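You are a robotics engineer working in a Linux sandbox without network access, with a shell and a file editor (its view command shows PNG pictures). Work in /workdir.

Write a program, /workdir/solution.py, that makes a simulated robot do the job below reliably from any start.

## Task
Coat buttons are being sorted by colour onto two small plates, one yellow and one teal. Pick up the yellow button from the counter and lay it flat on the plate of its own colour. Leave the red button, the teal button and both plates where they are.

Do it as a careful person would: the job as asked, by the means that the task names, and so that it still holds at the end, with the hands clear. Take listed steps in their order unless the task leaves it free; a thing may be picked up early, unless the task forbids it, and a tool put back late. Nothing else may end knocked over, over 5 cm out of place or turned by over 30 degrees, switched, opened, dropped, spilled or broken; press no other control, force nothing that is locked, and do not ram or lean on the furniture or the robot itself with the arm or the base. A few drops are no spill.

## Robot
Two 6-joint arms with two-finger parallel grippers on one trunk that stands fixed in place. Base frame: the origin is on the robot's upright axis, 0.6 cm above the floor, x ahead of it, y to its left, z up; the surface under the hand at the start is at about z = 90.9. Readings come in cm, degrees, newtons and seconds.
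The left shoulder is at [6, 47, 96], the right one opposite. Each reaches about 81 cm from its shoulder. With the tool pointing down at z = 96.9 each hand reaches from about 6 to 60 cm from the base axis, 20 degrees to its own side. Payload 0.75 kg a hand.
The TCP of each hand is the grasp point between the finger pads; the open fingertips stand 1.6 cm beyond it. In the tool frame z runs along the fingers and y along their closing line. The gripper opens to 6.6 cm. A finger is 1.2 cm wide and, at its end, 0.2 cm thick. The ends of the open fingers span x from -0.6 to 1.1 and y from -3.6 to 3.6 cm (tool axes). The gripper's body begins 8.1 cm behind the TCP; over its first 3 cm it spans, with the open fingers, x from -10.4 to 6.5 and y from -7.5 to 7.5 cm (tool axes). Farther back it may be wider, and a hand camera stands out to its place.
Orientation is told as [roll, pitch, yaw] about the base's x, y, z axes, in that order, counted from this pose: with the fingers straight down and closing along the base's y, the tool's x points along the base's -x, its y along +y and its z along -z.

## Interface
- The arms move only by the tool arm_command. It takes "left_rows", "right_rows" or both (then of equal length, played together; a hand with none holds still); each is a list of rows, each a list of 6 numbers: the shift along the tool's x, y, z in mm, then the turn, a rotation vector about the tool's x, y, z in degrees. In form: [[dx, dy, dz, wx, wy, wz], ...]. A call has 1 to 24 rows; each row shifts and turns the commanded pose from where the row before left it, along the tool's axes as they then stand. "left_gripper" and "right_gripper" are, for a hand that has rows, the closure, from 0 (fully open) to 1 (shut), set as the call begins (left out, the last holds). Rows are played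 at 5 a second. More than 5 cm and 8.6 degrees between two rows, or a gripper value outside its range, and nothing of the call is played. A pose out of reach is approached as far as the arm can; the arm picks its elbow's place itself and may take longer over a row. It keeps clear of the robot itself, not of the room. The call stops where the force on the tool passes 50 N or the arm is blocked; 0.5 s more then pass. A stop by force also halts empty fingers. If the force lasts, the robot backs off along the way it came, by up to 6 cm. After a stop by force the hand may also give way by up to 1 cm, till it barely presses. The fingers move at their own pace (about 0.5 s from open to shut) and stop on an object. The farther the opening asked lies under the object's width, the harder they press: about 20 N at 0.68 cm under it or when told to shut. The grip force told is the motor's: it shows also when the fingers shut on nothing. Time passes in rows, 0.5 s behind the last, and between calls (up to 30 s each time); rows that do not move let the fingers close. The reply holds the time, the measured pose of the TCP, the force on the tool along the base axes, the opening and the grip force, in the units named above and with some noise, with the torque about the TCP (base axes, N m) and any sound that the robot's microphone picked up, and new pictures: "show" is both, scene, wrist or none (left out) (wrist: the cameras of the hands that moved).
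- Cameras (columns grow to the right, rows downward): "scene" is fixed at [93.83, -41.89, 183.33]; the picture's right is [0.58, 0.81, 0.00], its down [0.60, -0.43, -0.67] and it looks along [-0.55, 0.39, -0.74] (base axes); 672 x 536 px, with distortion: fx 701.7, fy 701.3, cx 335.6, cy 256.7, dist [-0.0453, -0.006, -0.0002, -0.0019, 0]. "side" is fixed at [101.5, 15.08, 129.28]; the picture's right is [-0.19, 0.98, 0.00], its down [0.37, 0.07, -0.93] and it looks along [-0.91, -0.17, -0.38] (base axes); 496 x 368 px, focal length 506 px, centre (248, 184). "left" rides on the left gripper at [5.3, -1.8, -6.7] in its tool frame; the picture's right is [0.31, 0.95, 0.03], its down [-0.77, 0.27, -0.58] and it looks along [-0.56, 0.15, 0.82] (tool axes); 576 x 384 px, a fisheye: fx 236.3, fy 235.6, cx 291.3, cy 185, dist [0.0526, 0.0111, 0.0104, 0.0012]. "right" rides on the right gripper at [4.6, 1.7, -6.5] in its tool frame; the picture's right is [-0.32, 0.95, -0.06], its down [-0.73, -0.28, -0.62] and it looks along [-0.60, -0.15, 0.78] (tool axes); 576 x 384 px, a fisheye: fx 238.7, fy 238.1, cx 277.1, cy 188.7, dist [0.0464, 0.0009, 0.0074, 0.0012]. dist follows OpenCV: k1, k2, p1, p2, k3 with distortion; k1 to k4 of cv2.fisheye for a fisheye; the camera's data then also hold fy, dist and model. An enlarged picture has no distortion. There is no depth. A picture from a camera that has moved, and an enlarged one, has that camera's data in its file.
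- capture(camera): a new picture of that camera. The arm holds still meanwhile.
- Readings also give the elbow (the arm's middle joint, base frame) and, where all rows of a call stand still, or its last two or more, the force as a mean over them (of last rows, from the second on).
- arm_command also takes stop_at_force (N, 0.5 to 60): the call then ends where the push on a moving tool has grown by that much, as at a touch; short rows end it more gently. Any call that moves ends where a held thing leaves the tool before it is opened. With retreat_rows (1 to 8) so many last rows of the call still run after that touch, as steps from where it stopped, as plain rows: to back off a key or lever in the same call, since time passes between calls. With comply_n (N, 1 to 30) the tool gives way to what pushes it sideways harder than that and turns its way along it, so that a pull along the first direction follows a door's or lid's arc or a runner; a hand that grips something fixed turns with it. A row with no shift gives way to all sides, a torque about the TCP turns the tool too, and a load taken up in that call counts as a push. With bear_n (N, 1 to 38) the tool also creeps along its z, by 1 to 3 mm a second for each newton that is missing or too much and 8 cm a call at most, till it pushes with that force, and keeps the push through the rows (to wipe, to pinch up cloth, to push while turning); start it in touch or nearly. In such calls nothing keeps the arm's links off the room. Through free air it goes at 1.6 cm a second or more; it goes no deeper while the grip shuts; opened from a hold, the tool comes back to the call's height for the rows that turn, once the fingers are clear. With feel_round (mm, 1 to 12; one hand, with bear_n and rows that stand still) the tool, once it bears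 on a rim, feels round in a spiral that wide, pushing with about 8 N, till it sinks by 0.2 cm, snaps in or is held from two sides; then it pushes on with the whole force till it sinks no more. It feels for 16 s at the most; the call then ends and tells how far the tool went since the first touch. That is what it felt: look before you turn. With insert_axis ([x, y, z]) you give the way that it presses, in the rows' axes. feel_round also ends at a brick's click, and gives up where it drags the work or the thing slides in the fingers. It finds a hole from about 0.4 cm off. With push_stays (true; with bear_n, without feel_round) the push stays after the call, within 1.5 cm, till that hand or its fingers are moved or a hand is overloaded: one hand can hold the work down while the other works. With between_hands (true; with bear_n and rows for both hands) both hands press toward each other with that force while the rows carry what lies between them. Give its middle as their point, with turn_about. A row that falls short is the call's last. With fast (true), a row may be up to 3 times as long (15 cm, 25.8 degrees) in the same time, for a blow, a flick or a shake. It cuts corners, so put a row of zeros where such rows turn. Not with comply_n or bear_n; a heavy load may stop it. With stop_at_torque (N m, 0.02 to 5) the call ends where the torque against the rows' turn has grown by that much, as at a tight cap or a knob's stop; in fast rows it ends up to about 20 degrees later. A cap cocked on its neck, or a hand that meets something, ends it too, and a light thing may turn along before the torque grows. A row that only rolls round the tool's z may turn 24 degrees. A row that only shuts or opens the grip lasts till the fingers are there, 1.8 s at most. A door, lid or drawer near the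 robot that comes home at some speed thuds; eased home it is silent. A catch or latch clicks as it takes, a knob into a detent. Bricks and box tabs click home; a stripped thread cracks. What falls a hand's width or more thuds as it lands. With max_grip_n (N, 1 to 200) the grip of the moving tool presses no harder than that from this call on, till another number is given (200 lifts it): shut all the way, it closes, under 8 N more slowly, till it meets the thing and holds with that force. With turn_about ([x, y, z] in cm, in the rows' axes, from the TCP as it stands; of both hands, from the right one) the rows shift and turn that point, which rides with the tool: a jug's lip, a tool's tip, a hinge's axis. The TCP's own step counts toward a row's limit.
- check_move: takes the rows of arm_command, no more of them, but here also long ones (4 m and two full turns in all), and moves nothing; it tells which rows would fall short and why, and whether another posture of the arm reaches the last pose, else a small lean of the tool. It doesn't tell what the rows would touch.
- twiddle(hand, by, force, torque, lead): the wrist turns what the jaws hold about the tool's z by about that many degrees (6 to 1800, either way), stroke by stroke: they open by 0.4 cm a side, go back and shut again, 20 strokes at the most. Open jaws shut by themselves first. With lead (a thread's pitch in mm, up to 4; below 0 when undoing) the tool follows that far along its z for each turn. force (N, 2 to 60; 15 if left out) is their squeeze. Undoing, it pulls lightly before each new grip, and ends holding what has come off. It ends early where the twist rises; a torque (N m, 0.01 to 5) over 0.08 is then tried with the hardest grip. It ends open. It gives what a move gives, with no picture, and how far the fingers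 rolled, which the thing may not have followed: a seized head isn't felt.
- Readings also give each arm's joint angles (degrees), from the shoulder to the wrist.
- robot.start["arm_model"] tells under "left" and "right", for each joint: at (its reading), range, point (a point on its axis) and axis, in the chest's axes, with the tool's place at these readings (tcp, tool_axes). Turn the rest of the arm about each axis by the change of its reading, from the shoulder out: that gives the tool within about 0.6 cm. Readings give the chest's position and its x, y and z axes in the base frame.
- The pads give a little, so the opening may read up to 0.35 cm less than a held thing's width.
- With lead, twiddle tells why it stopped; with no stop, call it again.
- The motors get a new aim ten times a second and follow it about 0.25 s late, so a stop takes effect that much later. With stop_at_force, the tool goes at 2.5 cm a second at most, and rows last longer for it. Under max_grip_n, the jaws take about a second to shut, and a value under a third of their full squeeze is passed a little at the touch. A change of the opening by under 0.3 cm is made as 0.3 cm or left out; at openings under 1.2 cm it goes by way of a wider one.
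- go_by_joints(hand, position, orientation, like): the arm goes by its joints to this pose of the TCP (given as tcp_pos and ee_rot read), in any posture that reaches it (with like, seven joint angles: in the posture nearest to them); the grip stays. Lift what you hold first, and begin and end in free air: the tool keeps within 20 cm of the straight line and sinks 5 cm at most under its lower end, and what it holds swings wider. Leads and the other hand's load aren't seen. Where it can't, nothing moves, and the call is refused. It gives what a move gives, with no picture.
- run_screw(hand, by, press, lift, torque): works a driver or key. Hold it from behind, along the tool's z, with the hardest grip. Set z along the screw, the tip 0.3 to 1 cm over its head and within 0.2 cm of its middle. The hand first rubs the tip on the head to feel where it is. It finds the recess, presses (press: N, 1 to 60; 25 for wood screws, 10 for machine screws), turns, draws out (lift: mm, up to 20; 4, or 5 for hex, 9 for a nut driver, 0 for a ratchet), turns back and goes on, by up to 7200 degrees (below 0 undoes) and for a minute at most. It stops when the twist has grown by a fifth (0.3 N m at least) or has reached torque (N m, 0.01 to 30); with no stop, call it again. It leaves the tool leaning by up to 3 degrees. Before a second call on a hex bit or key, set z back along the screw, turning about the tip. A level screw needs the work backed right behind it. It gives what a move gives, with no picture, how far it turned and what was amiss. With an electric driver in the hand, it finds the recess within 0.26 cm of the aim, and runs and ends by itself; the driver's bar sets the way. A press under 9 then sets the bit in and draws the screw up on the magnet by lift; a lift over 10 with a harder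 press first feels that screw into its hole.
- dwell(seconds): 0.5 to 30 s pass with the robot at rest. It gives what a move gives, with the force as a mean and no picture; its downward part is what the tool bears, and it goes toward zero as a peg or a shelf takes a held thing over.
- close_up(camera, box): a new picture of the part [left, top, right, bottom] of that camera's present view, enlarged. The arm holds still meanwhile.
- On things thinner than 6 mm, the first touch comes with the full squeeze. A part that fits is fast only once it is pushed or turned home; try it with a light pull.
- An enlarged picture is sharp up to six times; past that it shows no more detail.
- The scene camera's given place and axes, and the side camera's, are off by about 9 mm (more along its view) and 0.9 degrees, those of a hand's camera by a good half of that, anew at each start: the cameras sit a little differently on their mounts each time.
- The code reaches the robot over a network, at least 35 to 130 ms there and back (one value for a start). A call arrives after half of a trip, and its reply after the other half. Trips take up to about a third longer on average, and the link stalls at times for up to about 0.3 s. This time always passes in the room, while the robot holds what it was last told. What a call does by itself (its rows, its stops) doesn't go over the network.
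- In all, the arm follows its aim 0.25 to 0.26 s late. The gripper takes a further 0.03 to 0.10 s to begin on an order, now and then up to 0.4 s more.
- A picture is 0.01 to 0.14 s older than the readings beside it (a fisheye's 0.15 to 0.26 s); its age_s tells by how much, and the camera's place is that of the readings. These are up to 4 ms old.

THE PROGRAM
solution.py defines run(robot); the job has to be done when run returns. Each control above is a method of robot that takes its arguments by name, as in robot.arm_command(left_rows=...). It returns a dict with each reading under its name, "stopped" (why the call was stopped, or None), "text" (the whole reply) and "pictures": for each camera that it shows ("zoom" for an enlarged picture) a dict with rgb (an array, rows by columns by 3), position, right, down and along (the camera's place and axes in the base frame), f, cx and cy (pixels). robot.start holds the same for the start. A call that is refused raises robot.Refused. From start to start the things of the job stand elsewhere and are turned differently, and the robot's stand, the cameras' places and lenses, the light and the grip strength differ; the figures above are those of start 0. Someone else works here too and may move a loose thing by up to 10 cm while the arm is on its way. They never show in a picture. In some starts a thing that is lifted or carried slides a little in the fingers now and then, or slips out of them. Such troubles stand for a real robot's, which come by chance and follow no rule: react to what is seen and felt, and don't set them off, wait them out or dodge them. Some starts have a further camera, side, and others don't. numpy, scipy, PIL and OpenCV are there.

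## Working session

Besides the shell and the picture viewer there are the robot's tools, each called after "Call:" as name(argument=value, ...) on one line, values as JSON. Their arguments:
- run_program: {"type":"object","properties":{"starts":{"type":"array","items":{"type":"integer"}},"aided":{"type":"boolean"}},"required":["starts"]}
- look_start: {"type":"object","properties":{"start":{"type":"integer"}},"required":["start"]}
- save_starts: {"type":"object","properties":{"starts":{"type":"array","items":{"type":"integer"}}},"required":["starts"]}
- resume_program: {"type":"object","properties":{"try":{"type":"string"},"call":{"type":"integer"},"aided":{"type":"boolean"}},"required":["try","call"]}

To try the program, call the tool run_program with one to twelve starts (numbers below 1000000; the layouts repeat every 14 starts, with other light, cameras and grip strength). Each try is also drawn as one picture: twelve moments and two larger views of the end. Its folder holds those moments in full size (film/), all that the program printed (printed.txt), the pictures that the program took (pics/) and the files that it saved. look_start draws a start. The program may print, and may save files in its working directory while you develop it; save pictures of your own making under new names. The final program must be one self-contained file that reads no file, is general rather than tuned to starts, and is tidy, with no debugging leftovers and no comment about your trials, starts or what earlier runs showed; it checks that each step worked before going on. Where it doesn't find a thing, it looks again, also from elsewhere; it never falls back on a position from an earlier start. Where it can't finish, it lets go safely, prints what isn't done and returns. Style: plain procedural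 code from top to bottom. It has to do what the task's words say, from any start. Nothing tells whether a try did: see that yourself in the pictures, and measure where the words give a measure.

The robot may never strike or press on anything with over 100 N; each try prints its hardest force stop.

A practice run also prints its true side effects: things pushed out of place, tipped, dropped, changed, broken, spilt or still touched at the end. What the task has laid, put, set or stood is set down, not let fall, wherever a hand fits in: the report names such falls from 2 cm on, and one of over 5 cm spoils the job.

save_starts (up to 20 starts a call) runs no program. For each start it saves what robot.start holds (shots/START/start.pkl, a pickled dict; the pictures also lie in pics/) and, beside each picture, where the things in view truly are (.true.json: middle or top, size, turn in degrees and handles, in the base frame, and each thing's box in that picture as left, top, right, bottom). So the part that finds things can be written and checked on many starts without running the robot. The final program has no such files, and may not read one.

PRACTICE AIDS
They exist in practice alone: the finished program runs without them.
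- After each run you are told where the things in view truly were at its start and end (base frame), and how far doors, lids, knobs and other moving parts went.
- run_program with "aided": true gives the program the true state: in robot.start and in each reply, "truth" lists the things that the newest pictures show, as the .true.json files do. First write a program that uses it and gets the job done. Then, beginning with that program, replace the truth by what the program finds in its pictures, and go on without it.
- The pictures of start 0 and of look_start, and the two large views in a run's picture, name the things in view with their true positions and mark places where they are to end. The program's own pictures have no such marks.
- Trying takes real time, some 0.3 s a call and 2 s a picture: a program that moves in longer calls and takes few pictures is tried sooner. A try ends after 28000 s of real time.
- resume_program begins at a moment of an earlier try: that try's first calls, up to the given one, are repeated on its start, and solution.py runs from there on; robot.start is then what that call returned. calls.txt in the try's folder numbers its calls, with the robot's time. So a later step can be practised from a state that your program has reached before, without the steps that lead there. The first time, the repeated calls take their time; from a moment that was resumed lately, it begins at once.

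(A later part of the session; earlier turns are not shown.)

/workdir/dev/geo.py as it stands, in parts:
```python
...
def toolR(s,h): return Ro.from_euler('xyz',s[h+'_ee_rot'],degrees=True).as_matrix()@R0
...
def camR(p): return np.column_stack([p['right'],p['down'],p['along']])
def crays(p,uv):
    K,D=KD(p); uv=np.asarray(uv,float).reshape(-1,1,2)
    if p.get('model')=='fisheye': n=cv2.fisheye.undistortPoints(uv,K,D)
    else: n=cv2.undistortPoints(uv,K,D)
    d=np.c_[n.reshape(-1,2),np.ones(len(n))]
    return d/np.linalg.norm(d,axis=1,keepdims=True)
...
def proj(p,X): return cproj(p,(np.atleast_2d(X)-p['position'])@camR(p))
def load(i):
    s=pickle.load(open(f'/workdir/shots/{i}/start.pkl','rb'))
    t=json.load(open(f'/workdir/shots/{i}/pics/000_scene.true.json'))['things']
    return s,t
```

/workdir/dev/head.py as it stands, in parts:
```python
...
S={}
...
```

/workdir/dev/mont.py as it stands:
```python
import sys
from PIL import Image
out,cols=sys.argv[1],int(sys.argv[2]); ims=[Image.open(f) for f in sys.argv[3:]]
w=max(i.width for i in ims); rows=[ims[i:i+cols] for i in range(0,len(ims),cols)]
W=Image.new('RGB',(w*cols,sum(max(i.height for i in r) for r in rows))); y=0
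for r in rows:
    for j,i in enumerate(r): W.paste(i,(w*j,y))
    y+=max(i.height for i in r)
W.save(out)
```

View /workdir/pics/a.png

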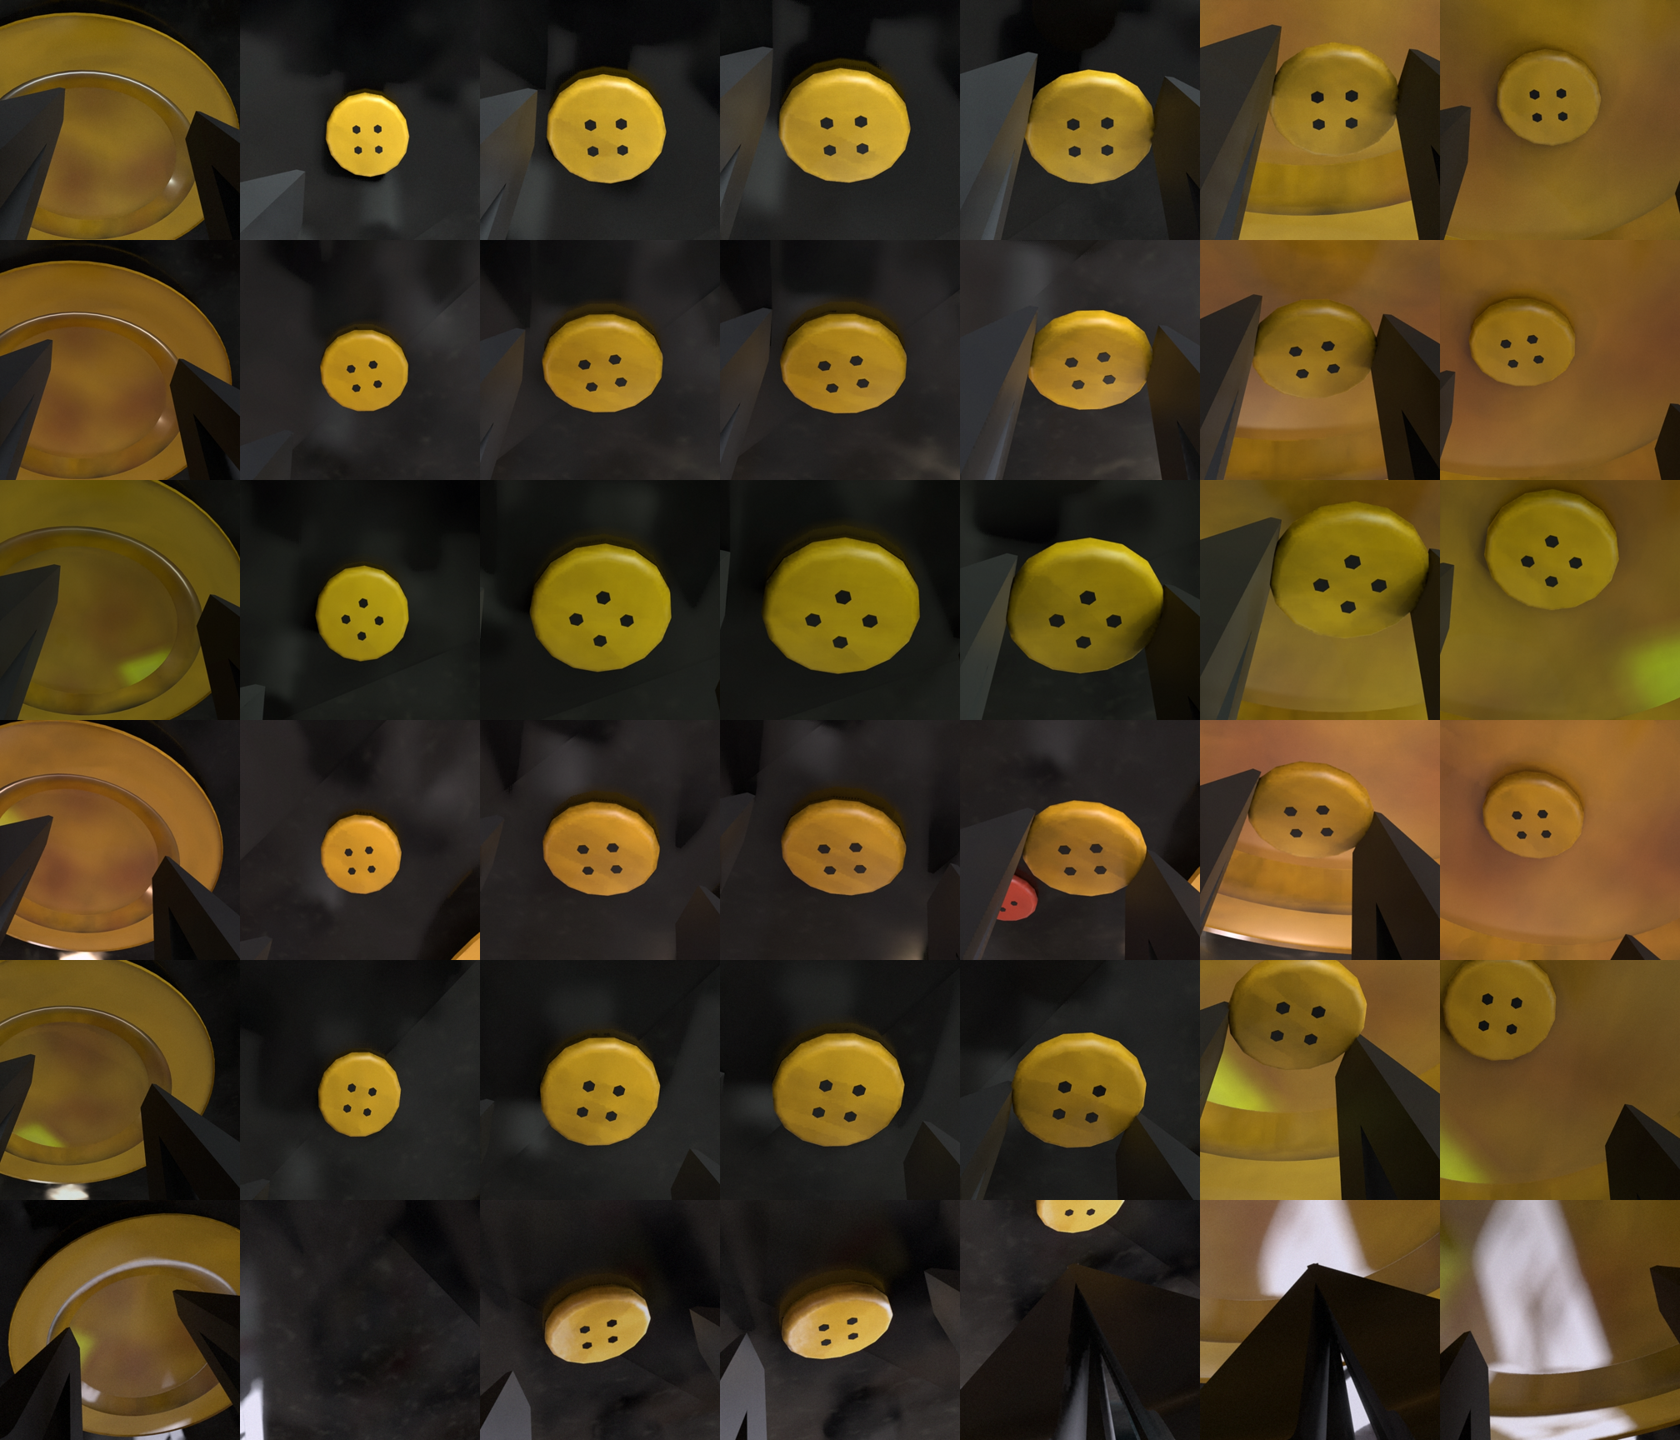

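```bash
cd /workdir/dev; cat > vis.py <<'E'
from geo import *
import itertools, glob
def holes(p):
    red=p['rgb'][:,:,0]; k=int(p['f']*0.045)|1
    around=cv2.morphologyEx(cv2.GaussianBlur(red,(0,0),1),cv2.MORPH_CLOSE,np.ones((k,k),np.uint8))
    m=((red<0.62*around)&(around>60)).astype(np.uint8)
    n,l,st,ce=cv2.connectedComponentsWithStats(m)
    ids=[i for i in range(1,n) if st[i,4]>(p['f']*0.005)**2 and st[i,4]>0.5*st[i,2]*st[i,3]]
    best=None
    for c in itertools.combinations(ids[:14],4):
        q=ce[list(c)]; d=q-q.mean(0); q=q[np.argsort(np.arctan2(d[:,1],d[:,0]))]
        e=np.linalg.norm(q[0]+q[2]-q[1]-q[3])/np.linalg.norm(d)
        if best is None or e<best[0]: best=(e,q)
    return best[1] if best and best[0]<0.1 else None
def pnp(p,q,n0):
    rays=crays(p,q)@camR(p).T
    def pts(x):
        n=Ro.from_rotvec([x[0],x[1],0]).apply(n0); return n,rays/-(rays@n)[:,None]
    def res(x):
        n,P=pts(x); a,b=P[0]-P[2],P[1]-P[3]; s=(a@a+b@b)
        return [(a@a-b@b)/s,2*a@b/s]
    x=least_squares(res,[0,0]).x; n,P=pts(x); s=np.linalg.norm(P[0]-P[2])
    return n,P.mean(0)/s, np.linalg.norm(P[0]+P[2]-P[1]-P[3])/s
def tips(p,T,R,w):
    red=cv2.GaussianBlur(p['rgb'][:,:,0],(0,0),1); rgb=cv2.GaussianBlur(p['rgb'],(0,0),1).astype(int)
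    m=((red<0.62*np.percentile(red,75))).astype(np.uint8)
    o=R.T@(p['position']-T); out=[]
    ys,zs=np.meshgrid(np.arange(-3.6,3.6,0.02),np.arange(-0.4,3.6,0.02))
    uv=proj(p,T+np.c_[np.full(ys.size,0.6),ys.ravel(),zs.ravel()]@R.T).reshape(*ys.shape,2).astype(np.float32)
    flat=cv2.remap(m,uv,None,cv2.INTER_NEAREST)
    n,l=cv2.connectedComponents(flat)
    for sg in(-1,1):
        lab=np.bincount(l[0][(sg*ys[0]>0.5)&(l[0]>0)]).argmax(); k=(l==lab); z=zs[k].max(); k&=zs>z-0.05
        out.append([0.6,ys[k].mean(),z])
    out=np.array(out); s=(w+0.16)/np.linalg.norm(out[1]-out[0])
    return o+(out-o)*s
if __name__=='__main__':
  for d in sorted(glob.glob('../runs/004*')):
    L=pickle.load(open(d+'/log.pkl','rb')); h='right' if d.endswith('t9') else 'left'; print(d,L[0][3]['truth'][0]['size'])
    for n,tag,k,r in L:
        if h+'_tcp_pos' in r: S=r
        if n=='close_up':
            p=r['pictures']['zoom']; T=np.array(S[h+'_tcp_pos']); R=toolR(S,h)
            if tag=='tips':
                t=tips(p,T,R,S[h+'_gripper_width']); off=t.mean(0)-[0.6,0,1.6]; print('  tips',t.ravel(),'off',off); continue
            q=holes(p)
            if q is None: print('  ',tag,None); continue
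            nn,u,e=pnp(p,q,[0,0,1.]); o=R.T@(p['position']-T)-off; nt=R.T@nn
            low=min(nt@[-0.6,0,1.6],nt@[0.6,0,1.6]); diag=(low+0.4-nt@o)/(nn@u)
            print('   %-7s tilt'%tag,np.degrees(R.T@np.cross([0,0,1],nn)),'lean %.1f e %.4f'%(np.degrees(np.arcsin(-nt[0])),e),'btn',o+R.T@u*0.76,'diag %.3f'%diag if tag=='touch' else '', o+R.T@u*diag if tag=='touch' else '')
E
python3 vis.py
```

```text
../runs/004_start1 [2.3, 2.3, 0.4]
  tips [ 2.   -2.08  0.45  2.    1.88  0.45] off [ 1.4  -0.1  -1.15]
   hover   tilt [ 0.67 -2.33 -0.07] lean 2.8 e 0.0016 btn [-0.01 -0.65  6.09]  
   low     tilt [ 0.45 -1.72 -0.04] lean 3.5 e 0.0012 btn [-0.24 -0.54  2.39]  
   touch   tilt [ 0.51 -1.83 -0.05] lean 3.6 e 0.0009 btn [-0.44 -0.52  1.44] diag 0.738 [-0.33 -0.54  1.25]
   held    tilt [-0.7  -0.37  0.05] lean 3.6 e 0.0020 btn [-0.42  0.07  1.42]  
   above   tilt [-0.1  -9.3   0.07] lean 3.6 e 0.0023 btn [-0.4   0.06  1.45]  
   placed  tilt [ 0.8  -1.86 -0.17] lean 10.5 e 0.0007 btn [-0.02 -0.4   4.11]  
../runs/004_start12 [2.3, 2.3, 0.4]
  tips [ 1.4  -2.22  1.03  1.4   1.72  0.97] off [ 0.8  -0.25 -0.6 ]
   hover   tilt [ 1.79 -2.6  -0.39] lean 9.3 e 0.0013 btn [ 0.47 -0.61  5.2 ]  
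   low     tilt [ 1.72 -2.47 -0.36] lean 9.5 e 0.0012 btn [-0.05 -0.44  1.65]  
   touch   tilt [ 1.86 -2.44 -0.41] lean 10.0 e 0.0012 btn [-0.16 -0.55  1.09] diag 0.786 [-0.33 -0.53  1.34]
   held    tilt [ 1.91 -1.36 -0.39] lean 9.9 e 0.0012 btn [-0.14 -0.    1.03]  
   above   tilt [ 1.76 -9.1  -0.62] lean 9.9 e 0.0010 btn [-0.15 -0.01  1.04]  
   placed  tilt [ 1.81 -2.44 -0.63] lean 16.5 e 0.0007 btn [ 0.38 -0.7   3.34]  
../runs/004_start3 [2.3, 2.3, 0.4]
  tips [ 2.02 -1.95  0.55  2.02  2.01  0.51] off [ 1.42  0.03 -1.07]
   hover   tilt [ 0.25 -0.72 -0.03] lean 7.2 e 0.0001 btn [ 0.72 -0.1   5.44]  
   low     tilt [ 0.12 -0.71 -0.02] lean 6.3 e 0.0010 btn [ 0.28 -0.07  1.64]  
   touch   tilt [ 0.06 -0.73 -0.01] lean 7.0 e 0.0012 btn [ 0.21 -0.22  0.7 ] diag 0.836 [-0.13 -0.11  1.29]
   held    tilt [ 1.19  0.98 -0.13] lean 7.3 e 0.0007 btn [ 0.16 -0.02  0.63]  
   above   tilt [ 1.37 -6.08 -0.33] lean 7.3 e 0.0005 btn [ 0.17 -0.05  0.53]  
   placed  tilt [-0.32 -0.74  0.08] lean 13.0 e 0.0009 btn [ 0.41 -0.47  2.46]  
../runs/004_start6 [2.3, 2.3, 0.4]
  tips [ 0.91 -2.36  1.75  0.91  1.61  1.64] off [ 0.31 -0.37  0.09]
   hover   tilt [ 1.15 -0.08 -0.32] lean 15.4 e 0.0014 btn [ 1.62 -0.32  5.3 ]  
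   low     tilt [ 1.19 -0.1  -0.31] lean 14.7 e 0.0016 btn [ 0.52 -0.07  1.37]  
   touch   tilt [ 1.23  0.06 -0.34] lean 15.6 e 0.0037 btn [ 0.44 -0.19  0.73] diag 0.821 [ 0.07 -0.07  1.33]
   held    tilt [ 1.14  0.31 -0.31] lean 15.5 e 0.0021 btn [ 0.45 -0.11  0.72]  
   above   tilt [ 1.09 -7.47 -0.46] lean 15.5 e 0.0021 btn [ 0.45 -0.11  0.71]  
   placed  tilt [ 1.25  0.15 -0.53] lean 23.1 e 0.0019 btn [ 1.36 -0.41  3.26]  
../runs/004_start7 [2.4, 2.4, 0.4]
  tips [ 1.32 -2.82  1.28  1.32  1.14  1.28] off [ 0.72 -0.84 -0.32]
   hover   tilt [ 6.73  2.29 -0.64] lean 7.7 e 0.0005 btn [ 1.59 -0.29  5.09]  
   low     tilt [ 6.51  2.16 -0.57] lean 7.1 e 0.0006 btn [ 1.11 -0.04  1.44]  
   touch   tilt [ 6.49  2.22 -0.67] lean 8.1 e 0.0012 btn [1.07 0.12 0.59] diag 0.826 [0.76 0.21 1.2 ]
   held    tilt [ 5.64  5.51 -0.33] lean 9.3 e 0.0012 btn [ 1.11 -0.02  0.42]  
   above   tilt [ 6.3   4.62 -0.55] lean 9.4 e 0.0008 btn [ 1.1  -0.04  0.5 ]  
   placed  tilt [ 6.75  2.47 -0.5 ] lean 6.5 e 0.0003 btn [ 1.26 -0.71  2.55]  
../runs/004_start9 [2.4, 2.4, 0.4]
  tips [ 0.59 -1.74  2.46  0.59  2.23  2.5 ] off [-0.01  0.24  0.88]
   hover None
   low     tilt [-0.78 -0.24  0.4 ] lean 27.0 e 0.0005 btn [0.76 0.08 1.48]  
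   touch   tilt [-0.77 -0.15  0.4 ] lean 27.3 e 0.0030 btn [ 0.38 -0.02  0.82] diag 0.818 [ 0.   -0.06  1.46]
   held None
   above None
   placed None
```

```bash
cd /workdir/dev; cat > t.py <<'E'
from vis import *
ims=[]
for d in sorted(glob.glob('../runs/004*')):
    L=pickle.load(open(d+'/log.pkl','rb')); h='right' if d.endswith('t9') else 'left'; row=[]
    for n,tag,k,r in L:
        if h+'_tcp_pos' in r: S=r
        if n in('close_up','capture') and tag in('tips','above'):
            p=list(r['pictures'].values())[0]; T=np.array(S[h+'_tcp_pos']); R=toolR(S,h)
            print(d[-3:],tag,n,k.get('box'),R.T@(p['position']-T),R.T@p['along'],p['f'],p['cx'],p['cy'],p['rgb'].shape)
            ys,zs=np.meshgrid(np.arange(-3.6,3.6,0.02),np.arange(-0.4,3.6,0.02))
            uv=proj(p,T+np.c_[np.full(ys.size,0.6),ys.ravel(),zs.ravel()]@R.T).reshape(*ys.shape,2).astype(np.float32)
            f=cv2.remap(p['rgb'],uv,None,cv2.INTER_LINEAR); w=S[h+'_gripper_width']
            for sg in(-1,1): cv2.circle(f,(int(180+sg*w*25),100),3,(255,0,0),-1)
            row.append(f)
    ims.append(np.hstack(row))
cv2.imwrite('../pics/a.png',np.vstack(ims)[:,:,::-1])
E
python3 t.py | head -8
```

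```text
rt1 tips capture None [ 5.07 -1.26 -6.4 ] [-0.58  0.2   0.79] 236.4 299.2 193.7 (384, 576, 3)
rt1 tips close_up [198, 72, 378, 252] [ 5.07 -1.26 -6.4 ] [-0.58  0.2   0.79] 668.8 326.8 396.4 (576, 576, 3)
rt1 above capture None [ 5.1  -1.27 -6.39] [-0.58  0.2   0.79] 236.4 299.2 193.7 (384, 576, 3)
rt1 above close_up [230, 124, 340, 234] [ 5.12 -1.26 -6.38] [-0.58  0.2   0.79] 1182.8 364.2 366.8 (576, 576, 3)
t12 tips capture None [ 5.5  -1.41 -6.78] [-0.54  0.13  0.83] 249.8 280.1 194.5 (384, 576, 3)
t12 tips close_up [194, 94, 374, 274] [ 5.5  -1.41 -6.78] [-0.54  0.13  0.83] 722.5 274.2 324.6 (576, 576, 3)
t12 above capture None [ 5.51 -1.39 -6.74] [-0.54  0.13  0.83] 249.8 280.1 194.5 (384, 576, 3)
t12 above close_up [226, 144, 336, 254] [ 5.51 -1.39 -6.74] [-0.54  0.13  0.83] 1262.6 282.8 263.7 (576, 576, 3)
```

View /workdir/pics/a.png

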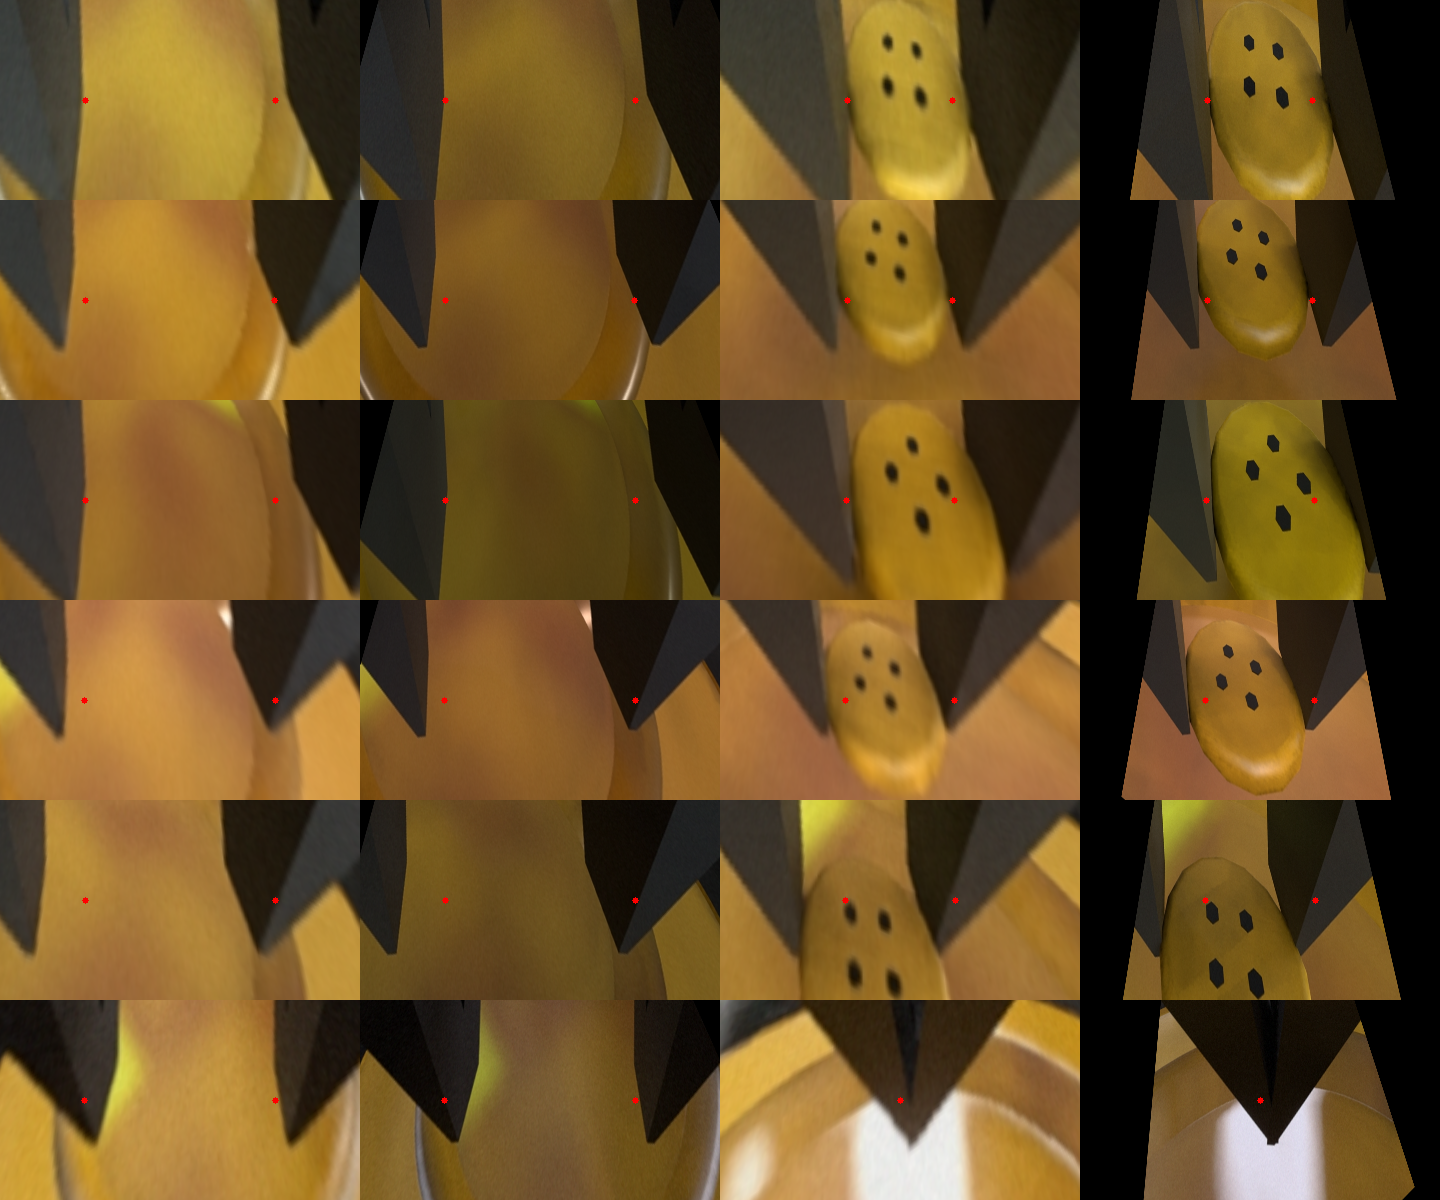

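```bash
cd /workdir/dev; cat > core.py <<'E'
"""Pick the yellow button off the counter and lay it flat on the yellow plate.

Lengths are in cm and angles in degrees, in the base frame unless said otherwise.
"""
from itertools import combinations
from types import SimpleNamespace

import cv2
import numpy as np
from scipy.optimize import least_squares
from scipy.spatial.transform import Rotation

UP = np.array([0.0, 0.0, 1.0])
TOOL_DOWN = np.diag([-1.0, 1.0, -1.0])

# The robot.
WAIST, SHOULDER, ELBOW, WRIST = 0, 1, 3, 5
SLACK = np.array([0.12, 1.0, 0.0, 0.45, 0.06, 0.2, 0.06])  # how far friction lets each joint trail
TIP_CORNER = np.array([1.1, 0.0, 1.6])  # between the fingertips, on the camera's side (tool axes)
TIP_THICKNESS = 0.16
FULL_OPENING = 6.6
PICK_OPENING = 3.6
MAX_LEAN = 35

# Rough sizes and colours of the things.
PLATE_RADIUS, PLATE_HEIGHT = 8.8, 2.0
WELL_RADIUS, WELL_HEIGHT = 4.8, 0.5
BUTTON_RADIUS, BUTTON_HEIGHT = 1.15, 0.4
HOLE_SPAN = 0.8  # between opposite thread holes
HUES = {"yellow": (23, 12), "red": (0, 9), "teal": (90, 18)}  # middle, half width (OpenCV hue)

CARRY_HEIGHT = PLATE_HEIGHT + 1.3


class Unfinished(Exception):
    """The job can't be taken further."""


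# ---------------------------------------------------------------- geometry

def unit(vector):
    return vector / np.linalg.norm(vector)


def flat_distance(a, b):
    return np.linalg.norm(a[:2] - b[:2])


def at_height(point, z):
    return np.array([point[0], point[1], z])


def turn(vector):
    return Rotation.from_rotvec(vector, degrees=True).as_matrix()


def turn_vector(matrix):
    return Rotation.from_matrix(matrix).as_rotvec(degrees=True)


def slope(normal):
    return np.degrees(np.arccos(np.clip(normal[2], -1, 1)))


def tool_axes(heading, lean, roll=0.0):
    """Fingers down, their tips swung by `lean` toward `heading`, closing across it."""
    return Rotation.from_euler("yxz", [-lean, roll, heading], degrees=True).as_matrix() @ TOOL_DOWN


def ahead_and_across(heading):
    axes = turn(UP * heading)
    return axes[:, 0], axes[:, 1]


# ---------------------------------------------------------------- moving

def tool_pose(job, hand):
    axes = Rotation.from_euler("xyz", job.now[f"{hand}_ee_rot"], degrees=True).as_matrix()
    return np.array(job.now[f"{hand}_tcp_pos"]), axes @ TOOL_DOWN


def fingertips(job, hand):
    position, axes = tool_pose(job, hand)
    return position + axes @ TIP_CORNER


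def joints(job, hand):
    return np.array(job.now[f"{hand}_joint angles"])


def shoulder(job, hand):
    return np.add(job.now["arm_model"][hand]["point"][SHOULDER], job.now["chest position"])


def bearing(job, hand, spot):
    way = spot - shoulder(job, hand)
    return np.degrees(np.arctan2(way[1], way[0]))


def kinematics(job, hand, angles):
    """TCP, tool axes and the fingertips' Jacobian (per degree) at these joint angles."""
    model = job.now["arm_model"][hand]
    frame, origin = np.eye(3), np.array(job.now["chest position"], float)
    hinges = []
    for axis, point, change in zip(np.array(model["axis"]), np.array(model["point"]),
                                   angles - model["at"]):
        pivot = origin + frame @ point
        hinges.append((frame @ axis, pivot))
        frame = frame @ turn(axis * change)
        origin = pivot - frame @ point
    position, axes = origin + frame @ model["tcp"], frame @ np.transpose(model["tool_axes"])
    tips = position + axes @ TIP_CORNER
    columns = [np.r_[np.radians(np.cross(axis, tips - pivot)), axis] for axis, pivot in hinges]
    return position, axes, np.transpose(columns)


def least_lean(job, hand, spot, heading=None):
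    """The lean that lets the fingertips reach a spot with a bent elbow; over MAX_LEAN if none."""
    model = job.now["arm_model"][hand]
    points = np.array(model["point"])
    upper, fore = np.linalg.norm(np.diff(points[[SHOULDER, ELBOW, WRIST]], axis=0), axis=1)
    wrist = np.array(model["tool_axes"]) @ (points[WRIST] - model["tcp"]) - TIP_CORNER
    heading = bearing(job, hand, spot) if heading is None else heading
    for lean in range(3, 90):
        span = spot + tool_axes(heading, lean) @ wrist - shoulder(job, hand)
        if np.linalg.norm(span) < 0.975 * (upper + fore):
            break
    return lean


def drive(job, hand, change):
    """Turn the joints by `change`, taking up their slack first; idle joints are relaxed."""
    start, lag = joints(job, hand), job.lag[hand]
    way = np.sign(change) * (abs(change) > 0.08)
    lead = way * np.maximum(SLACK, way * lag)
    count = int(np.ceil(max(abs(change) / [3, 3, 3, 4, 5, 4, 5]) + 1e-6))
    path = [start + lag, start + (lag + lead) / 2]
    path += [start + lead + change * step / count for step in range(count + 1)]
    poses = [kinematics(job, hand, angles)[:2] for angles in path + path[-1:]]
    rows = [np.r_[10 * a.T @ (q - p), turn_vector(a.T @ b)].tolist()
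            for (p, a), (q, b) in zip(poses, poses[1:])]
    job.now.update(job.robot.arm_command(**{f"{hand}_rows": rows}))
    moved = joints(job, hand) - start
    lag = lead + change - moved
    job.lag[hand] = np.where(way * moved > 0.15, way * SLACK, lag)


def nudge(job, hand, shift):
    """Shift the fingertips a little, by the three joints that do it most exactly."""
    used = [WAIST, SHOULDER, WRIST]
    change = np.zeros(7)
    change[used] = np.linalg.solve(kinematics(job, hand, joints(job, hand))[2][:3, used], shift)
    drive(job, hand, change)


def settle(job, hand, spot, within=(0.1, 0.3)):
    """Nudge the fingertips to a spot near by, to within so much sideways and in height."""
    for _ in range(5):
        miss = spot - fingertips(job, hand)
        off = np.array([np.linalg.norm(miss[:2]), abs(miss[2])]) > within
        if not off.any():
            return
        nudge(job, hand, miss)


def travel(job, hand, spot, axes, leg=15.0, holding=False):
    """Take the fingertips along a straight line, leg by leg; stop if the held button is lost."""
    begin, begin_axes = fingertips(job, hand), tool_pose(job, hand)[1]
    swing = turn_vector(axes @ begin_axes.T)
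    legs = int(max(np.linalg.norm(spot - begin) / leg, np.linalg.norm(swing) / 40)) + 1
    for share in np.arange(1, legs + 1) / legs:
        goal, goal_axes = begin + (spot - begin) * share, turn(swing * share) @ begin_axes
        angles = joints(job, hand)
        for _ in range(20):
            position, frame, jacobian = kinematics(job, hand, angles)
            miss = np.r_[goal - position - frame @ TIP_CORNER, turn_vector(goal_axes @ frame.T)]
            step = np.linalg.pinv(jacobian) @ miss
            angles = angles + step / max(1, abs(step).max() / 10)
        if np.linalg.norm(miss) > 0.1:
            raise Unfinished("a place is out of the arm's reach")
        drive(job, hand, angles - joints(job, hand))
        if holding and not holds_button(job, hand):
            return


def touch_down(job, hand, expected):
    """Lower the fingertips till they stall near the expected height, then take the load off."""
    drop = fingertips(job, hand)[2] - expected - 0.5
    if drop > 0.2:
        nudge(job, hand, -UP * drop)
    heights = [fingertips(job, hand)[2]]
    touched = False
    while not touched and heights[-1] > expected - 1.5:
        nudge(job, hand, -UP * 0.2)
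        heights.append(fingertips(job, hand)[2])
        steps = 2 if heights[-1] < expected + 0.3 else 4
        touched = len(heights) > steps and heights[-1 - steps] - heights[-1] < 0.04 * steps
    drive(job, hand, np.zeros(7))
    return touched


def set_opening(job, hand, width):
    job.now.update(job.robot.arm_command(**{
        f"{hand}_rows": [[0.0] * 6] * 4, f"{hand}_gripper": 1 - width / FULL_OPENING}))


def holds_button(job, hand):
    return 1.4 * BUTTON_RADIUS < job.now[f"{hand}_gripper_width"] < 2.5 * BUTTON_RADIUS


# ---------------------------------------------------------------- cameras

def make_view(job, camera, picture):
    """A picture with its lens and pose; a hand camera's pose gets the measured corrections."""
    position = np.array(picture["position"], float)
    axes = np.column_stack([picture["right"], picture["down"], picture["along"]])
    if camera in job.tilt:
        tips = fingertips(job, camera)
        position += tool_pose(job, camera)[1] @ job.mount.get(camera, np.zeros(3))
        position, axes = tips + job.tilt[camera] @ (position - tips), job.tilt[camera] @ axes
    matrix = np.array([[picture["f"], 0, picture["cx"]],
                       [0, picture.get("fy", picture["f"]), picture["cy"]], [0, 0, 1.0]])
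    return SimpleNamespace(
        camera=camera, rgb=np.ascontiguousarray(picture["rgb"], np.uint8), position=position,
        axes=axes, matrix=matrix, dist=np.array(picture.get("dist", np.zeros(5)), float),
        lens=cv2.fisheye if picture.get("model") == "fisheye" else cv2)


def rays(view, pixels):
    pixels = np.array(pixels, float).reshape(-1, 1, 2)
    ideal = view.lens.undistortPoints(pixels, view.matrix, view.dist).reshape(-1, 2)
    directions = np.c_[ideal, np.ones(len(ideal))] @ view.axes.T
    return directions / np.linalg.norm(directions, axis=1, keepdims=True)


def look(job, camera):
    return make_view(job, camera, job.robot.capture(camera=camera)["pictures"][camera])


def look_closely(job, camera, spot, radius):
    """An enlarged view of what lies within `radius` of a spot; None if that is out of view."""
    wide = make_view(job, camera, job.robot.start["pictures"][camera])
    if camera in job.tilt:
        wide = look(job, camera)
    local = (spot - wide.position) @ wide.axes
    pixel = wide.lens.projectPoints(local.reshape(1, 1, 3), np.zeros(3), np.zeros(3),
                                    wide.matrix, wide.dist)[0].ravel()
    size = wide.rgb.shape[1::-1]
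    if local[2] <= 0 or (pixel < 0).any() or (pixel > size).any():
        return None
    half = np.clip(wide.matrix[0, 0] * radius / np.linalg.norm(local), 40, 130)
    box = np.r_[np.maximum(pixel - half, 0), np.minimum(pixel + half, size)]
    reply = job.robot.close_up(camera=camera, box=box.astype(int).tolist())
    return make_view(job, camera, reply["pictures"]["zoom"])


# ---------------------------------------------------------------- seeing

def colour_mask(rgb, colour):
    hue, saturation, value = cv2.split(cv2.cvtColor(cv2.GaussianBlur(rgb, (3, 3), 0),
                                                    cv2.COLOR_RGB2HSV))
    middle, half = HUES[colour]
    near = abs((hue.astype(int) - middle + 90) % 180 - 90) <= half
    return (near & (value > 45) & (saturation * (value / 255) > 24)).astype(np.uint8)


def circle_through(points):
    solution = np.linalg.lstsq(np.c_[2 * points, np.ones(len(points))],
                               (points ** 2).sum(axis=1), rcond=None)[0]
    return solution[:2], np.sqrt(max(solution[2] + solution[:2] @ solution[:2], 1e-12))


def fit_outline(points, tolerance):
    """The circle round a partly hidden disc: its middle, its radius and the share that is seen."""
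    best, best_score = None, 5
    for trio in np.random.default_rng(0).integers(len(points), size=(120, 3)):
        middle, radius = circle_through(points[trio])
        if radius > np.ptp(points, axis=0).max():
            continue
        error = np.linalg.norm(points - middle, axis=1) / radius - 1
        score = (abs(error) < tolerance).sum() - (error > tolerance).sum()
        if score > best_score:
            best, best_score = points[abs(error) < tolerance], score
    if best is None:
        return None, 0.0, 0.0
    middle, radius = circle_through(best)
    angles = np.sort(np.arctan2(*(best - middle).T))
    gaps = np.diff(angles, append=angles[0] + 2 * np.pi)
    return middle, radius, gaps[gaps < 0.6].sum() / (2 * np.pi)


def find_discs(view, colour):
    """Level discs of a colour, as (way to the middle, radius, share seen) per cm below the camera."""
    discs = []
    outlines = cv2.findContours(colour_mask(view.rgb, colour), cv2.RETR_EXTERNAL,
                                cv2.CHAIN_APPROX_NONE)[0]
    for outline in outlines:
        area = cv2.contourArea(outline)
        if area < 25:
            continue
        directions = rays(view, outline)
        if directions[:, 2].max() > -0.1:
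            continue
        points = directions[:, :2] / -directions[:, 2:]
        middle, radius, share = fit_outline(points, 0.03 + 1.5 / np.sqrt(area))
        if share > 0.3:
            discs.append((np.r_[middle, -1.0], radius, share))
    return sorted(discs, key=lambda disc: -disc[2])


def find_plate(job, view, colour="yellow"):
    """The middle of a plate's rim."""
    depth = view.position[2] - job.level - PLATE_HEIGHT
    for way, radius, _ in find_discs(view, colour):
        if 0.8 < radius * depth / PLATE_RADIUS < 1.25:
            return view.position + way * depth
    return None


def find_buttons(job, view, colour="yellow"):
    """The tops of what look like buttons on the counter, the roundest first."""
    depth = view.position[2] - job.level - BUTTON_HEIGHT
    return [view.position + way * depth for way, radius, share in find_discs(view, colour)
            if share > 0.55 and 0.7 < radius * depth / BUTTON_RADIUS < 1.7]


def find_holes(view):
    """The pixels of a yellow button's four thread holes, in order round their middle."""
    red = cv2.GaussianBlur(view.rgb[:, :, 0], (3, 3), 0)
    around = cv2.morphologyEx(red, cv2.MORPH_CLOSE, np.ones((45, 45), np.uint8))
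    dark = ((red < 0.65 * around) & (around > 50)).astype(np.uint8)
    _, _, stats, middles = cv2.connectedComponentsWithStats(dark)
    yellow = colour_mask(view.rgb, "yellow")
    spots = []
    for (left, top, width, height, area), middle in zip(stats[1:], middles[1:]):
        patch = yellow[max(top - height, 0):top + 2 * height, max(left - width, 0):left + 2 * width]
        if area >= max(8, 0.45 * width * height) and patch.mean() > 0.6:
            spots.append((area, *middle))
    for four in map(np.array, combinations(sorted(spots, reverse=True)[:12], 4)):
        areas, pixels = four[:, 0], four[:, 1:]
        spokes = pixels - pixels.mean(axis=0)
        pixels = pixels[np.argsort(np.arctan2(*spokes.T))]
        skew = np.linalg.norm(pixels[0] - pixels[1] + pixels[2] - pixels[3])
        spread = cv2.contourArea(pixels.astype(np.float32)) / areas.mean()
        if skew < 0.12 * np.linalg.norm(spokes) and 4 < spread < 25 and areas[0] < 2 * areas[3]:
            return pixels
    return None


def button_pose(view, holes):
    """The normal of the plane where the holes form a square, and the way to them per cm of span."""
    directions = rays(view, holes)

    def corners(tilt):
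        return directions / -(directions @ turn(np.r_[tilt, 0]) @ UP)[:, None]

    def unsquareness(tilt):
        a, b = corners(tilt)[:2] - corners(tilt)[2:]
        return np.array([a @ a - b @ b, 2 * a @ b]) / (a @ a + b @ b)

    tilt = least_squares(unsquareness, np.zeros(2), method="lm").x
    points = corners(tilt)
    return turn(np.r_[tilt, 0]) @ UP, points.mean(axis=0) / np.linalg.norm(points[0] - points[2])


def find_mount_error(job, hand, view):
    """How far the hand camera sits from its given place (tool axes), from both fingertips."""
    yellow = cv2.morphologyEx(colour_mask(view.rgb, "yellow"), cv2.MORPH_OPEN, np.ones((5, 5)))
    if yellow.mean() < 0.1:
        return None
    warmth = cv2.GaussianBlur(view.rgb @ np.array([1.0, 0.0, -0.5]), (5, 5), 0)
    bright = warmth > 0.58 * np.median(warmth[yellow > 0])
    backdrop = cv2.fillConvexPoly(np.zeros_like(yellow),
                                  cv2.convexHull(cv2.findNonZero(yellow * bright)), 1)
    fingers = cv2.morphologyEx(cv2.erode(backdrop, np.ones((15, 15))) * ~bright,
                               cv2.MORPH_OPEN, np.ones((3, 3)))
    outlines = cv2.findContours(fingers, cv2.RETR_EXTERNAL, cv2.CHAIN_APPROX_NONE)[0]
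    if len(outlines) < 2:
        return None
    axes = job.tilt[hand] @ tool_pose(job, hand)[1]
    ends = []
    for outline in sorted(outlines, key=cv2.contourArea)[-2:]:
        ways = rays(view, outline) @ axes
        ways /= np.hypot(ways[:, :1], ways[:, 2:])
        ends.append(ways[ways[:, 0] > ways[:, 0].max() - 0.003].mean(axis=0))
    apart = job.now[f"{hand}_gripper_width"] + TIP_THICKNESS
    to_tips = np.mean(ends, axis=0) * apart / np.linalg.norm(ends[0] - ends[1])
    error = (fingertips(job, hand) - view.position) @ axes - to_tips
    level_ends = abs(ends[0][0] - ends[1][0]) < 0.015
    return error if level_ends and np.linalg.norm(error) < 1.8 else None
E
cat > t.py <<'E'
from core import *
import pickle,glob,json,sys,time
np.set_printoptions(precision=2,suppress=True,linewidth=170)
def mk(s): return SimpleNamespace(now=dict(s),tilt={'left':np.eye(3),'right':np.eye(3)},mount={})
for d in sorted(glob.glob('../runs/004*')):
    L=pickle.load(open(d+'/log.pkl','rb')); h='right' if d.endswith('t9') else 'left'; job=mk(L[0][3]); print(d,L[0][3]['truth'][0]['size'])
    for n,tag,k,r in L:
        if h+'_tcp_pos' in r: job.now.update(r)
        if n=='close_up':
            v=make_view(job,h,r['pictures']['zoom'])
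            if tag=='tips': job.mount[h]=find_mount_error(job,h,v); print('  mount',job.mount[h], find_holes(v)); continue
            q=find_holes(v)
            if q is None: print('  no holes',tag); continue
            if tag=='touch':
                nn,w=button_pose(v,q); tp=fingertips(job,h); sp=(nn@(tp-v.position)+0.4)/(nn@w); R=tool_pose(job,h)[1]
                a=unit(np.cross(R[:,1],nn)); print('  span %.3f'%sp,'ahead %.2f'%((v.position+w*sp-tp)@a),'tipz',tp[2]-L[0][3]['truth'][0]['foot_top_z'][0])
E
python3 t.py
cat > t2.py <<'E'
from core import *
import pickle,glob,json,sys,time
np.set_printoptions(precision=1,suppress=True,linewidth=170)
def mk(s): return SimpleNamespace(now=dict(s),tilt={'left':np.eye(3),'right':np.eye(3)},mount={})
for i in range(40):
    s=pickle.load(open(f'../shots/{i}/start.pkl','rb')); T=json.load(open(f'../shots/{i}/pics/000_scene.true.json'))['things']
    B=[np.array(t['centre']) for t in T if t['name']=='coat button']; y=B[0]; red=min(B[1:],key=lambda b:b[2]); pl=np.array(T[1]['centre']); te=np.array([t['centre'] for t in T if t['name']=='small plate'][0])
    job=mk(s); job.level=y[2]-0.2; o='%2d'%i
    for c in ('scene','side','left'):
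        v=make_view(job,c,s['pictures'][c])
        f=lambda L,t:','.join('%.0f'%flat_distance(x,t) for x in L if x is not None) or '-'
        lv=[(v.position+w*PLATE_RADIUS/r) for w,r,sh in find_discs(v,'yellow')]
        lv=['%.1f'%(p[2]-2-job.level) for p in lv if abs(p[2]-96)<20 and 10<p[0]<90 and abs(p[1])<70]
        o+=' | %-10s P%-4s Y%-9s R%-9s T%-3s'%(','.join(lv),f([find_plate(job,v)],pl),f(find_buttons(job,v),y),f(find_buttons(job,v,'red'),red),f([find_plate(job,v,'teal')],te))
    print(o)
E
time python3 t2.py
```

```text
../runs/004_start1 [2.3, 2.3, 0.4]
  mount None None
 0 | 0.9        P1    Y1,46      R1         T1   | 0.8,16.2   P1    Y1         R2         T1   | -0.7,15.4  P76   Y1,42      R1         T4  
 1 | 0.2        P0    Y1         R0         T1   | 2.2,-0.9   P1    Y-         R-         T1   | 15.3       P-    Y2         R3         T1  
 2 | 0.2        P1    Y1         R1         T1   | -0.5       P2    Y1         R1         T2   | 3.7,-5.2   P3    Y2         R-         T2  
 3 | -1.6       P1    Y1         R0         T1   | 1.6,9.6,11.4 P0    Y28        R-         T-   | 1.8        P4    Y-         R-         T2  
 4 | 0.2        P1    Y1         R1         T-   | 0.9,6.9,9.0,10.8 P1    Y56        R-         T1   | 13.1,4.5,-0.9 P98   Y1,32      R1         T2  
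 5 | -2.0,-11.6,5.2 P1    Y1,113     R1         T-   | 0.0,16.9,22.8,12.0 P1    Y1,28      R1         T102 | 1.2        P1    Y2         R1         T4  
 6 | 1.2        P3    Y3         R3,41,50   T3   | 1.0        P1    Y1         R-         T2   | -0.1,-16.3 P1    Y0         R-         T-  
 7 | 0.3        P2    Y2         R1         T2   | 1.0,7.4    P1    Y1         R1         T-   | 3.5,20.0,19.7,18.8,2.6,20.8 P75   Y5,64      R6         T5  
 8 | -1.4       P2    Y1         R2         T110 | -0.1,17.2  P0    Y0         R0         T-   | 2.1,4.5    P86   Y2,60      R4         T3  
 9 | 0.5        P2    Y3         R2         T3   | 1.4        P2    Y2         R1         T3   | 12.1,5.0   P93   Y2         R-         T6  
10 | 2.5,2.8    P2    Y3,50,41,94,98 R2,72      T2   | 0.3        P1    Y1,18      R1,35      T1   | -1.4       P97   Y1         R3         T3  
11 | -0.3       P1    Y1         R1         T2   | 0.6,9.3,2.9,-5.2 P1    Y1         R1         T1   | -1.0       P1    Y1         R2         T0  
12 | -0.4       P2    Y2,45      R2         T1   | -0.1       P1    Y-         R0         T-   | 1.9,2.4,11.6 P1    Y-         R-         T2  
13 | 0.5        P2    Y2         R2         T2   | 1.2,18.5   P0    Y1         R1         T-   | 1.0        P1    Y1         R-         T2  
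14 | -0.2       P1    Y1,50,146,107,66 R2         T1   | 0.6,19.1   P0    Y1         R1         T0   | 11.2,-1.1  P84   Y1         R1         T3  
15 | 0.9        P1    Y1         R1         T1   | -0.2,13.9  P1    Y-         R1         T2   | 2.2,6.8,1.5 P2    Y1,26,10   R2,50,47   T2  
16 | -0.7       P2    Y3         R3         T2   | 0.8,-1.8   P1    Y1         R1         T-   | 1.5,13.7   P111  Y1         R1         T1  
17 | -0.5       P3    Y3,130,153,36,58 R3,79      T3   | -1.3,16.0  P2    Y2         R3         T1   | 1.2,8.1    P4    Y2         R4         T3  
18 | -0.7       P1    Y1         R1         T1   | -1.7,18.7  P2    Y2         R1         T-   | 0.7        P1    Y0         R1         T1  
19 | 0.1,1.5    P1    Y1         R1         T-   | 18.6       P120  Y1         R1         T2   | 1.2        P2    Y2         R2         T4  
20 | 1.4        P2    Y2         R2         T3   | 0.9,12.9,8.3 P1    Y-         R0         T1   | -0.8       P1    Y27,54     R-         T3  
21 | 0.4        P1    Y2         R1         T1   | 0.8,15.4   P1    Y-         R1         T1   | 0.7,6.5,-4.3,6.9,3.0 P81   Y2         R1         T4  
22 | 0.9        P1    Y1,44      R1         T1   | 15.6,4.1,20.0,10.2 P94   Y6,43      R-         T-   | 2.7,15.3   P3    Y2         R-         T1  
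23 | 1.2        P1    Y1         R1         T0   | -8.6       P-    Y-         R0         T-   | 0.9,3.4,0.6,-4.6,-1.4 P78   Y2         R3         T3  
24 | -0.2       P1    Y1         R1,46      T0   | 0.4,5.1,7.7 P1    Y-         R0         T-   | 1.9        P108  Y2         R4         T1  
25 | -2.1       P3    Y3,47,89,53 R3         T3   | 0.8,13.3   P1    Y2,58      R2         T-   | -0.5       P71   Y2         R3         T2  
26 | -0.3       P1    Y1         R1         T1   | -0.1       P1    Y1         R0         T1   | 0.9,14.4,13.4,7.5 P1    Y-         R-         T4  
27 | 1.6        P1    Y1,57      R2         T1   | 0.3        P3    Y-         R3         T3   | 1.4,16.5   P0    Y1         R2         T2  
28 | 0.9        P2    Y2,124     R2         T2   |            P-    Y1,11,19   R1         T-   | -2.5,12.4,12.6 P3    Y1,56,46   R1         T4  
29 | 0.2        P2    Y2         R2,62      T1   | 0.8,9.2,-6.8 P1    Y1         R1         T1   | 3.8,14.3   P3    Y2         R-         T1  
30 | 0.6        P1    Y1         R1         T1   | 0.2,14.6,16.8 P0    Y-         R0         T1   | 3.1        P2    Y1,11      R2         T2  
31 | -0.7,-12.0 P2    Y2,31,34,62 R2         T2   | 1.0,10.2,8.9 P1    Y1         R1         T1   | 1.8,16.2   P90   Y2         R-         T3  
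32 | 1.0        P0    Y0,128,74  R0         T0   | 1.3,-3.9   P4    Y1         R1         T2   | 9.3,14.8,1.1 P1    Y0         R1         T1  
33 | 1.2        P1    Y1         R1         T-   | -0.6,8.9,22.1 P1    Y1         R0         T68  | 2.0,-3.2   P2    Y1         R-         T-  
34 | -2.5       P2    Y3,85,79,50,58 R3         T1   | -0.4       P1    Y0         R0         T2   | -0.5       P2    Y51        R-         T3  
35 | 0.6        P0    Y0,121,106 R0         T0   | 19.3       P-    Y-         R2         T1   | 2.3,15.4,14.8 P1    Y-         R-         T3  
36 | -0.2       P2    Y2,62      R1         T2   | 1.1,21.4,0.7,16.1,1.5 P2    Y6         R2         T-   | 3.4,15.2   P3    Y3         R-         T2  
37 | -0.9       P2    Y2,144     R2         T1   | 0.2,14.3   P1    Y1         R1         T1   | 13.8,4.5   P129  Y2         R3         T4  
38 | -1.4       P0    Y0,126     R0         T1   | 1.9        P1    Y50,2      R1         T1   | 0.9,14.1,-16.9 P1    Y0,27      R-         T3  
39 | -0.7       P0    Y0         R1         T0   | 0.6,3.6,-2.7 P1    Y0         R1         T1   | 15.7,13.5,15.0,13.9,0.1 P0    Y0         R1         T0  Traceback (most recent call last):
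  File "/workdir/dev/t.py", line 10, in <module>
    v=make_view(job,h,r['pictures']['zoom'])
  File "/workdir/dev/core.py", line 219, in make_view
    position += tool_pose(job, camera)[1] @ job.mount.get(camera, np.zeros(3))
                ~~~~~~~~~~~~~~~~~~~~~~~~~~^~~~~~~~~~~~~~~~~~~~~~~~~~~~~~~~~~~~
ValueError: matmul: Input operand 1 does not have enough dimensions (has 0, gufunc core with signature (n?,k),(k,m?)->(n?,m?) requires 1)

real	0m31.235s
user	0m30.418s
sys	0m0.820s
```

```bash
cd /workdir/dev; sed -e 's|    level_ends = |    print(ends,error); cv2.imwrite("/tmp/f%d.png"%len(glob.glob("/tmp/f*.png")),np.vstack([view.rgb[:,:,::-1],np.dstack([fingers*255,backdrop*100,yellow*100])])[::2,::2])\n&|; s|^import cv2|import cv2,glob|' core.py > core_dbg.py; rm -f /tmp/f*.png; sed -e 's/from core /from core_dbg /; s/job.mount\[h\]=find_mount_error(job,h,v);/m=find_mount_error(job,h,v); job.mount[h]=np.zeros(3) if m is None else m;/' t.py > t1.py; python3 t1.py; python3 mont.py ../pics/a.png 6 /tmp/f*.png
```

```text
../runs/004_start1 [2.3, 2.3, 0.4]
[array([-0.4 ,  0.41,  0.92]), array([-0.38, -0.17,  0.93])] [-1.33  0.46  1.74]
  mount [0. 0. 0.] None
  span 0.867 ahead 0.71 tipz 0.06358413810821162
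../runs/004_start12 [2.3, 2.3, 0.4]
[array([-0.47,  0.36,  0.88]), array([-0.47, -0.09,  0.88])] [-0.32  0.25  0.65]
  mount [-0.32  0.25  0.65] None
  span 0.780 ahead 0.85 tipz 0.3411178748720687
../runs/004_start3 [2.3, 2.3, 0.4]
[array([-0.43,  0.46,  0.9 ]), array([-0.42, -0.08,  0.91])] [-0.95 -0.09  1.07]
  mount [-0.95 -0.09  1.07] None
  span 0.835 ahead 0.71 tipz 0.057044491461496705
../runs/004_start6 [2.3, 2.3, 0.4]
[array([-0.47,  0.38,  0.88]), array([-0.47, -0.04,  0.88])] [0.14 0.38 0.03]
  mount [0.14 0.38 0.03] None
  span 0.807 ahead 0.40 tipz 0.024231409488507438
../runs/004_start7 [2.4, 2.4, 0.4]
[array([-0.46, -0.11,  0.89]), array([-0.46,  0.34,  0.89])] [-0.24  0.84  0.38]
  mount [-0.24  0.84  0.38] None
  span 0.817 ahead -0.23 tipz 0.1554061261763735
../runs/004_start9 [2.4, 2.4, 0.4]
[array([-0.46, -0.24,  0.89]), array([-0.46,  0.15,  0.89])] [ 0.5  -0.25 -0.81]
  mount [ 0.5  -0.25 -0.81] None
  no holes hover
  span 0.809 ahead 0.41 tipz -0.09714080764369726
  no holes held
  no holes above
  no holes placed
```

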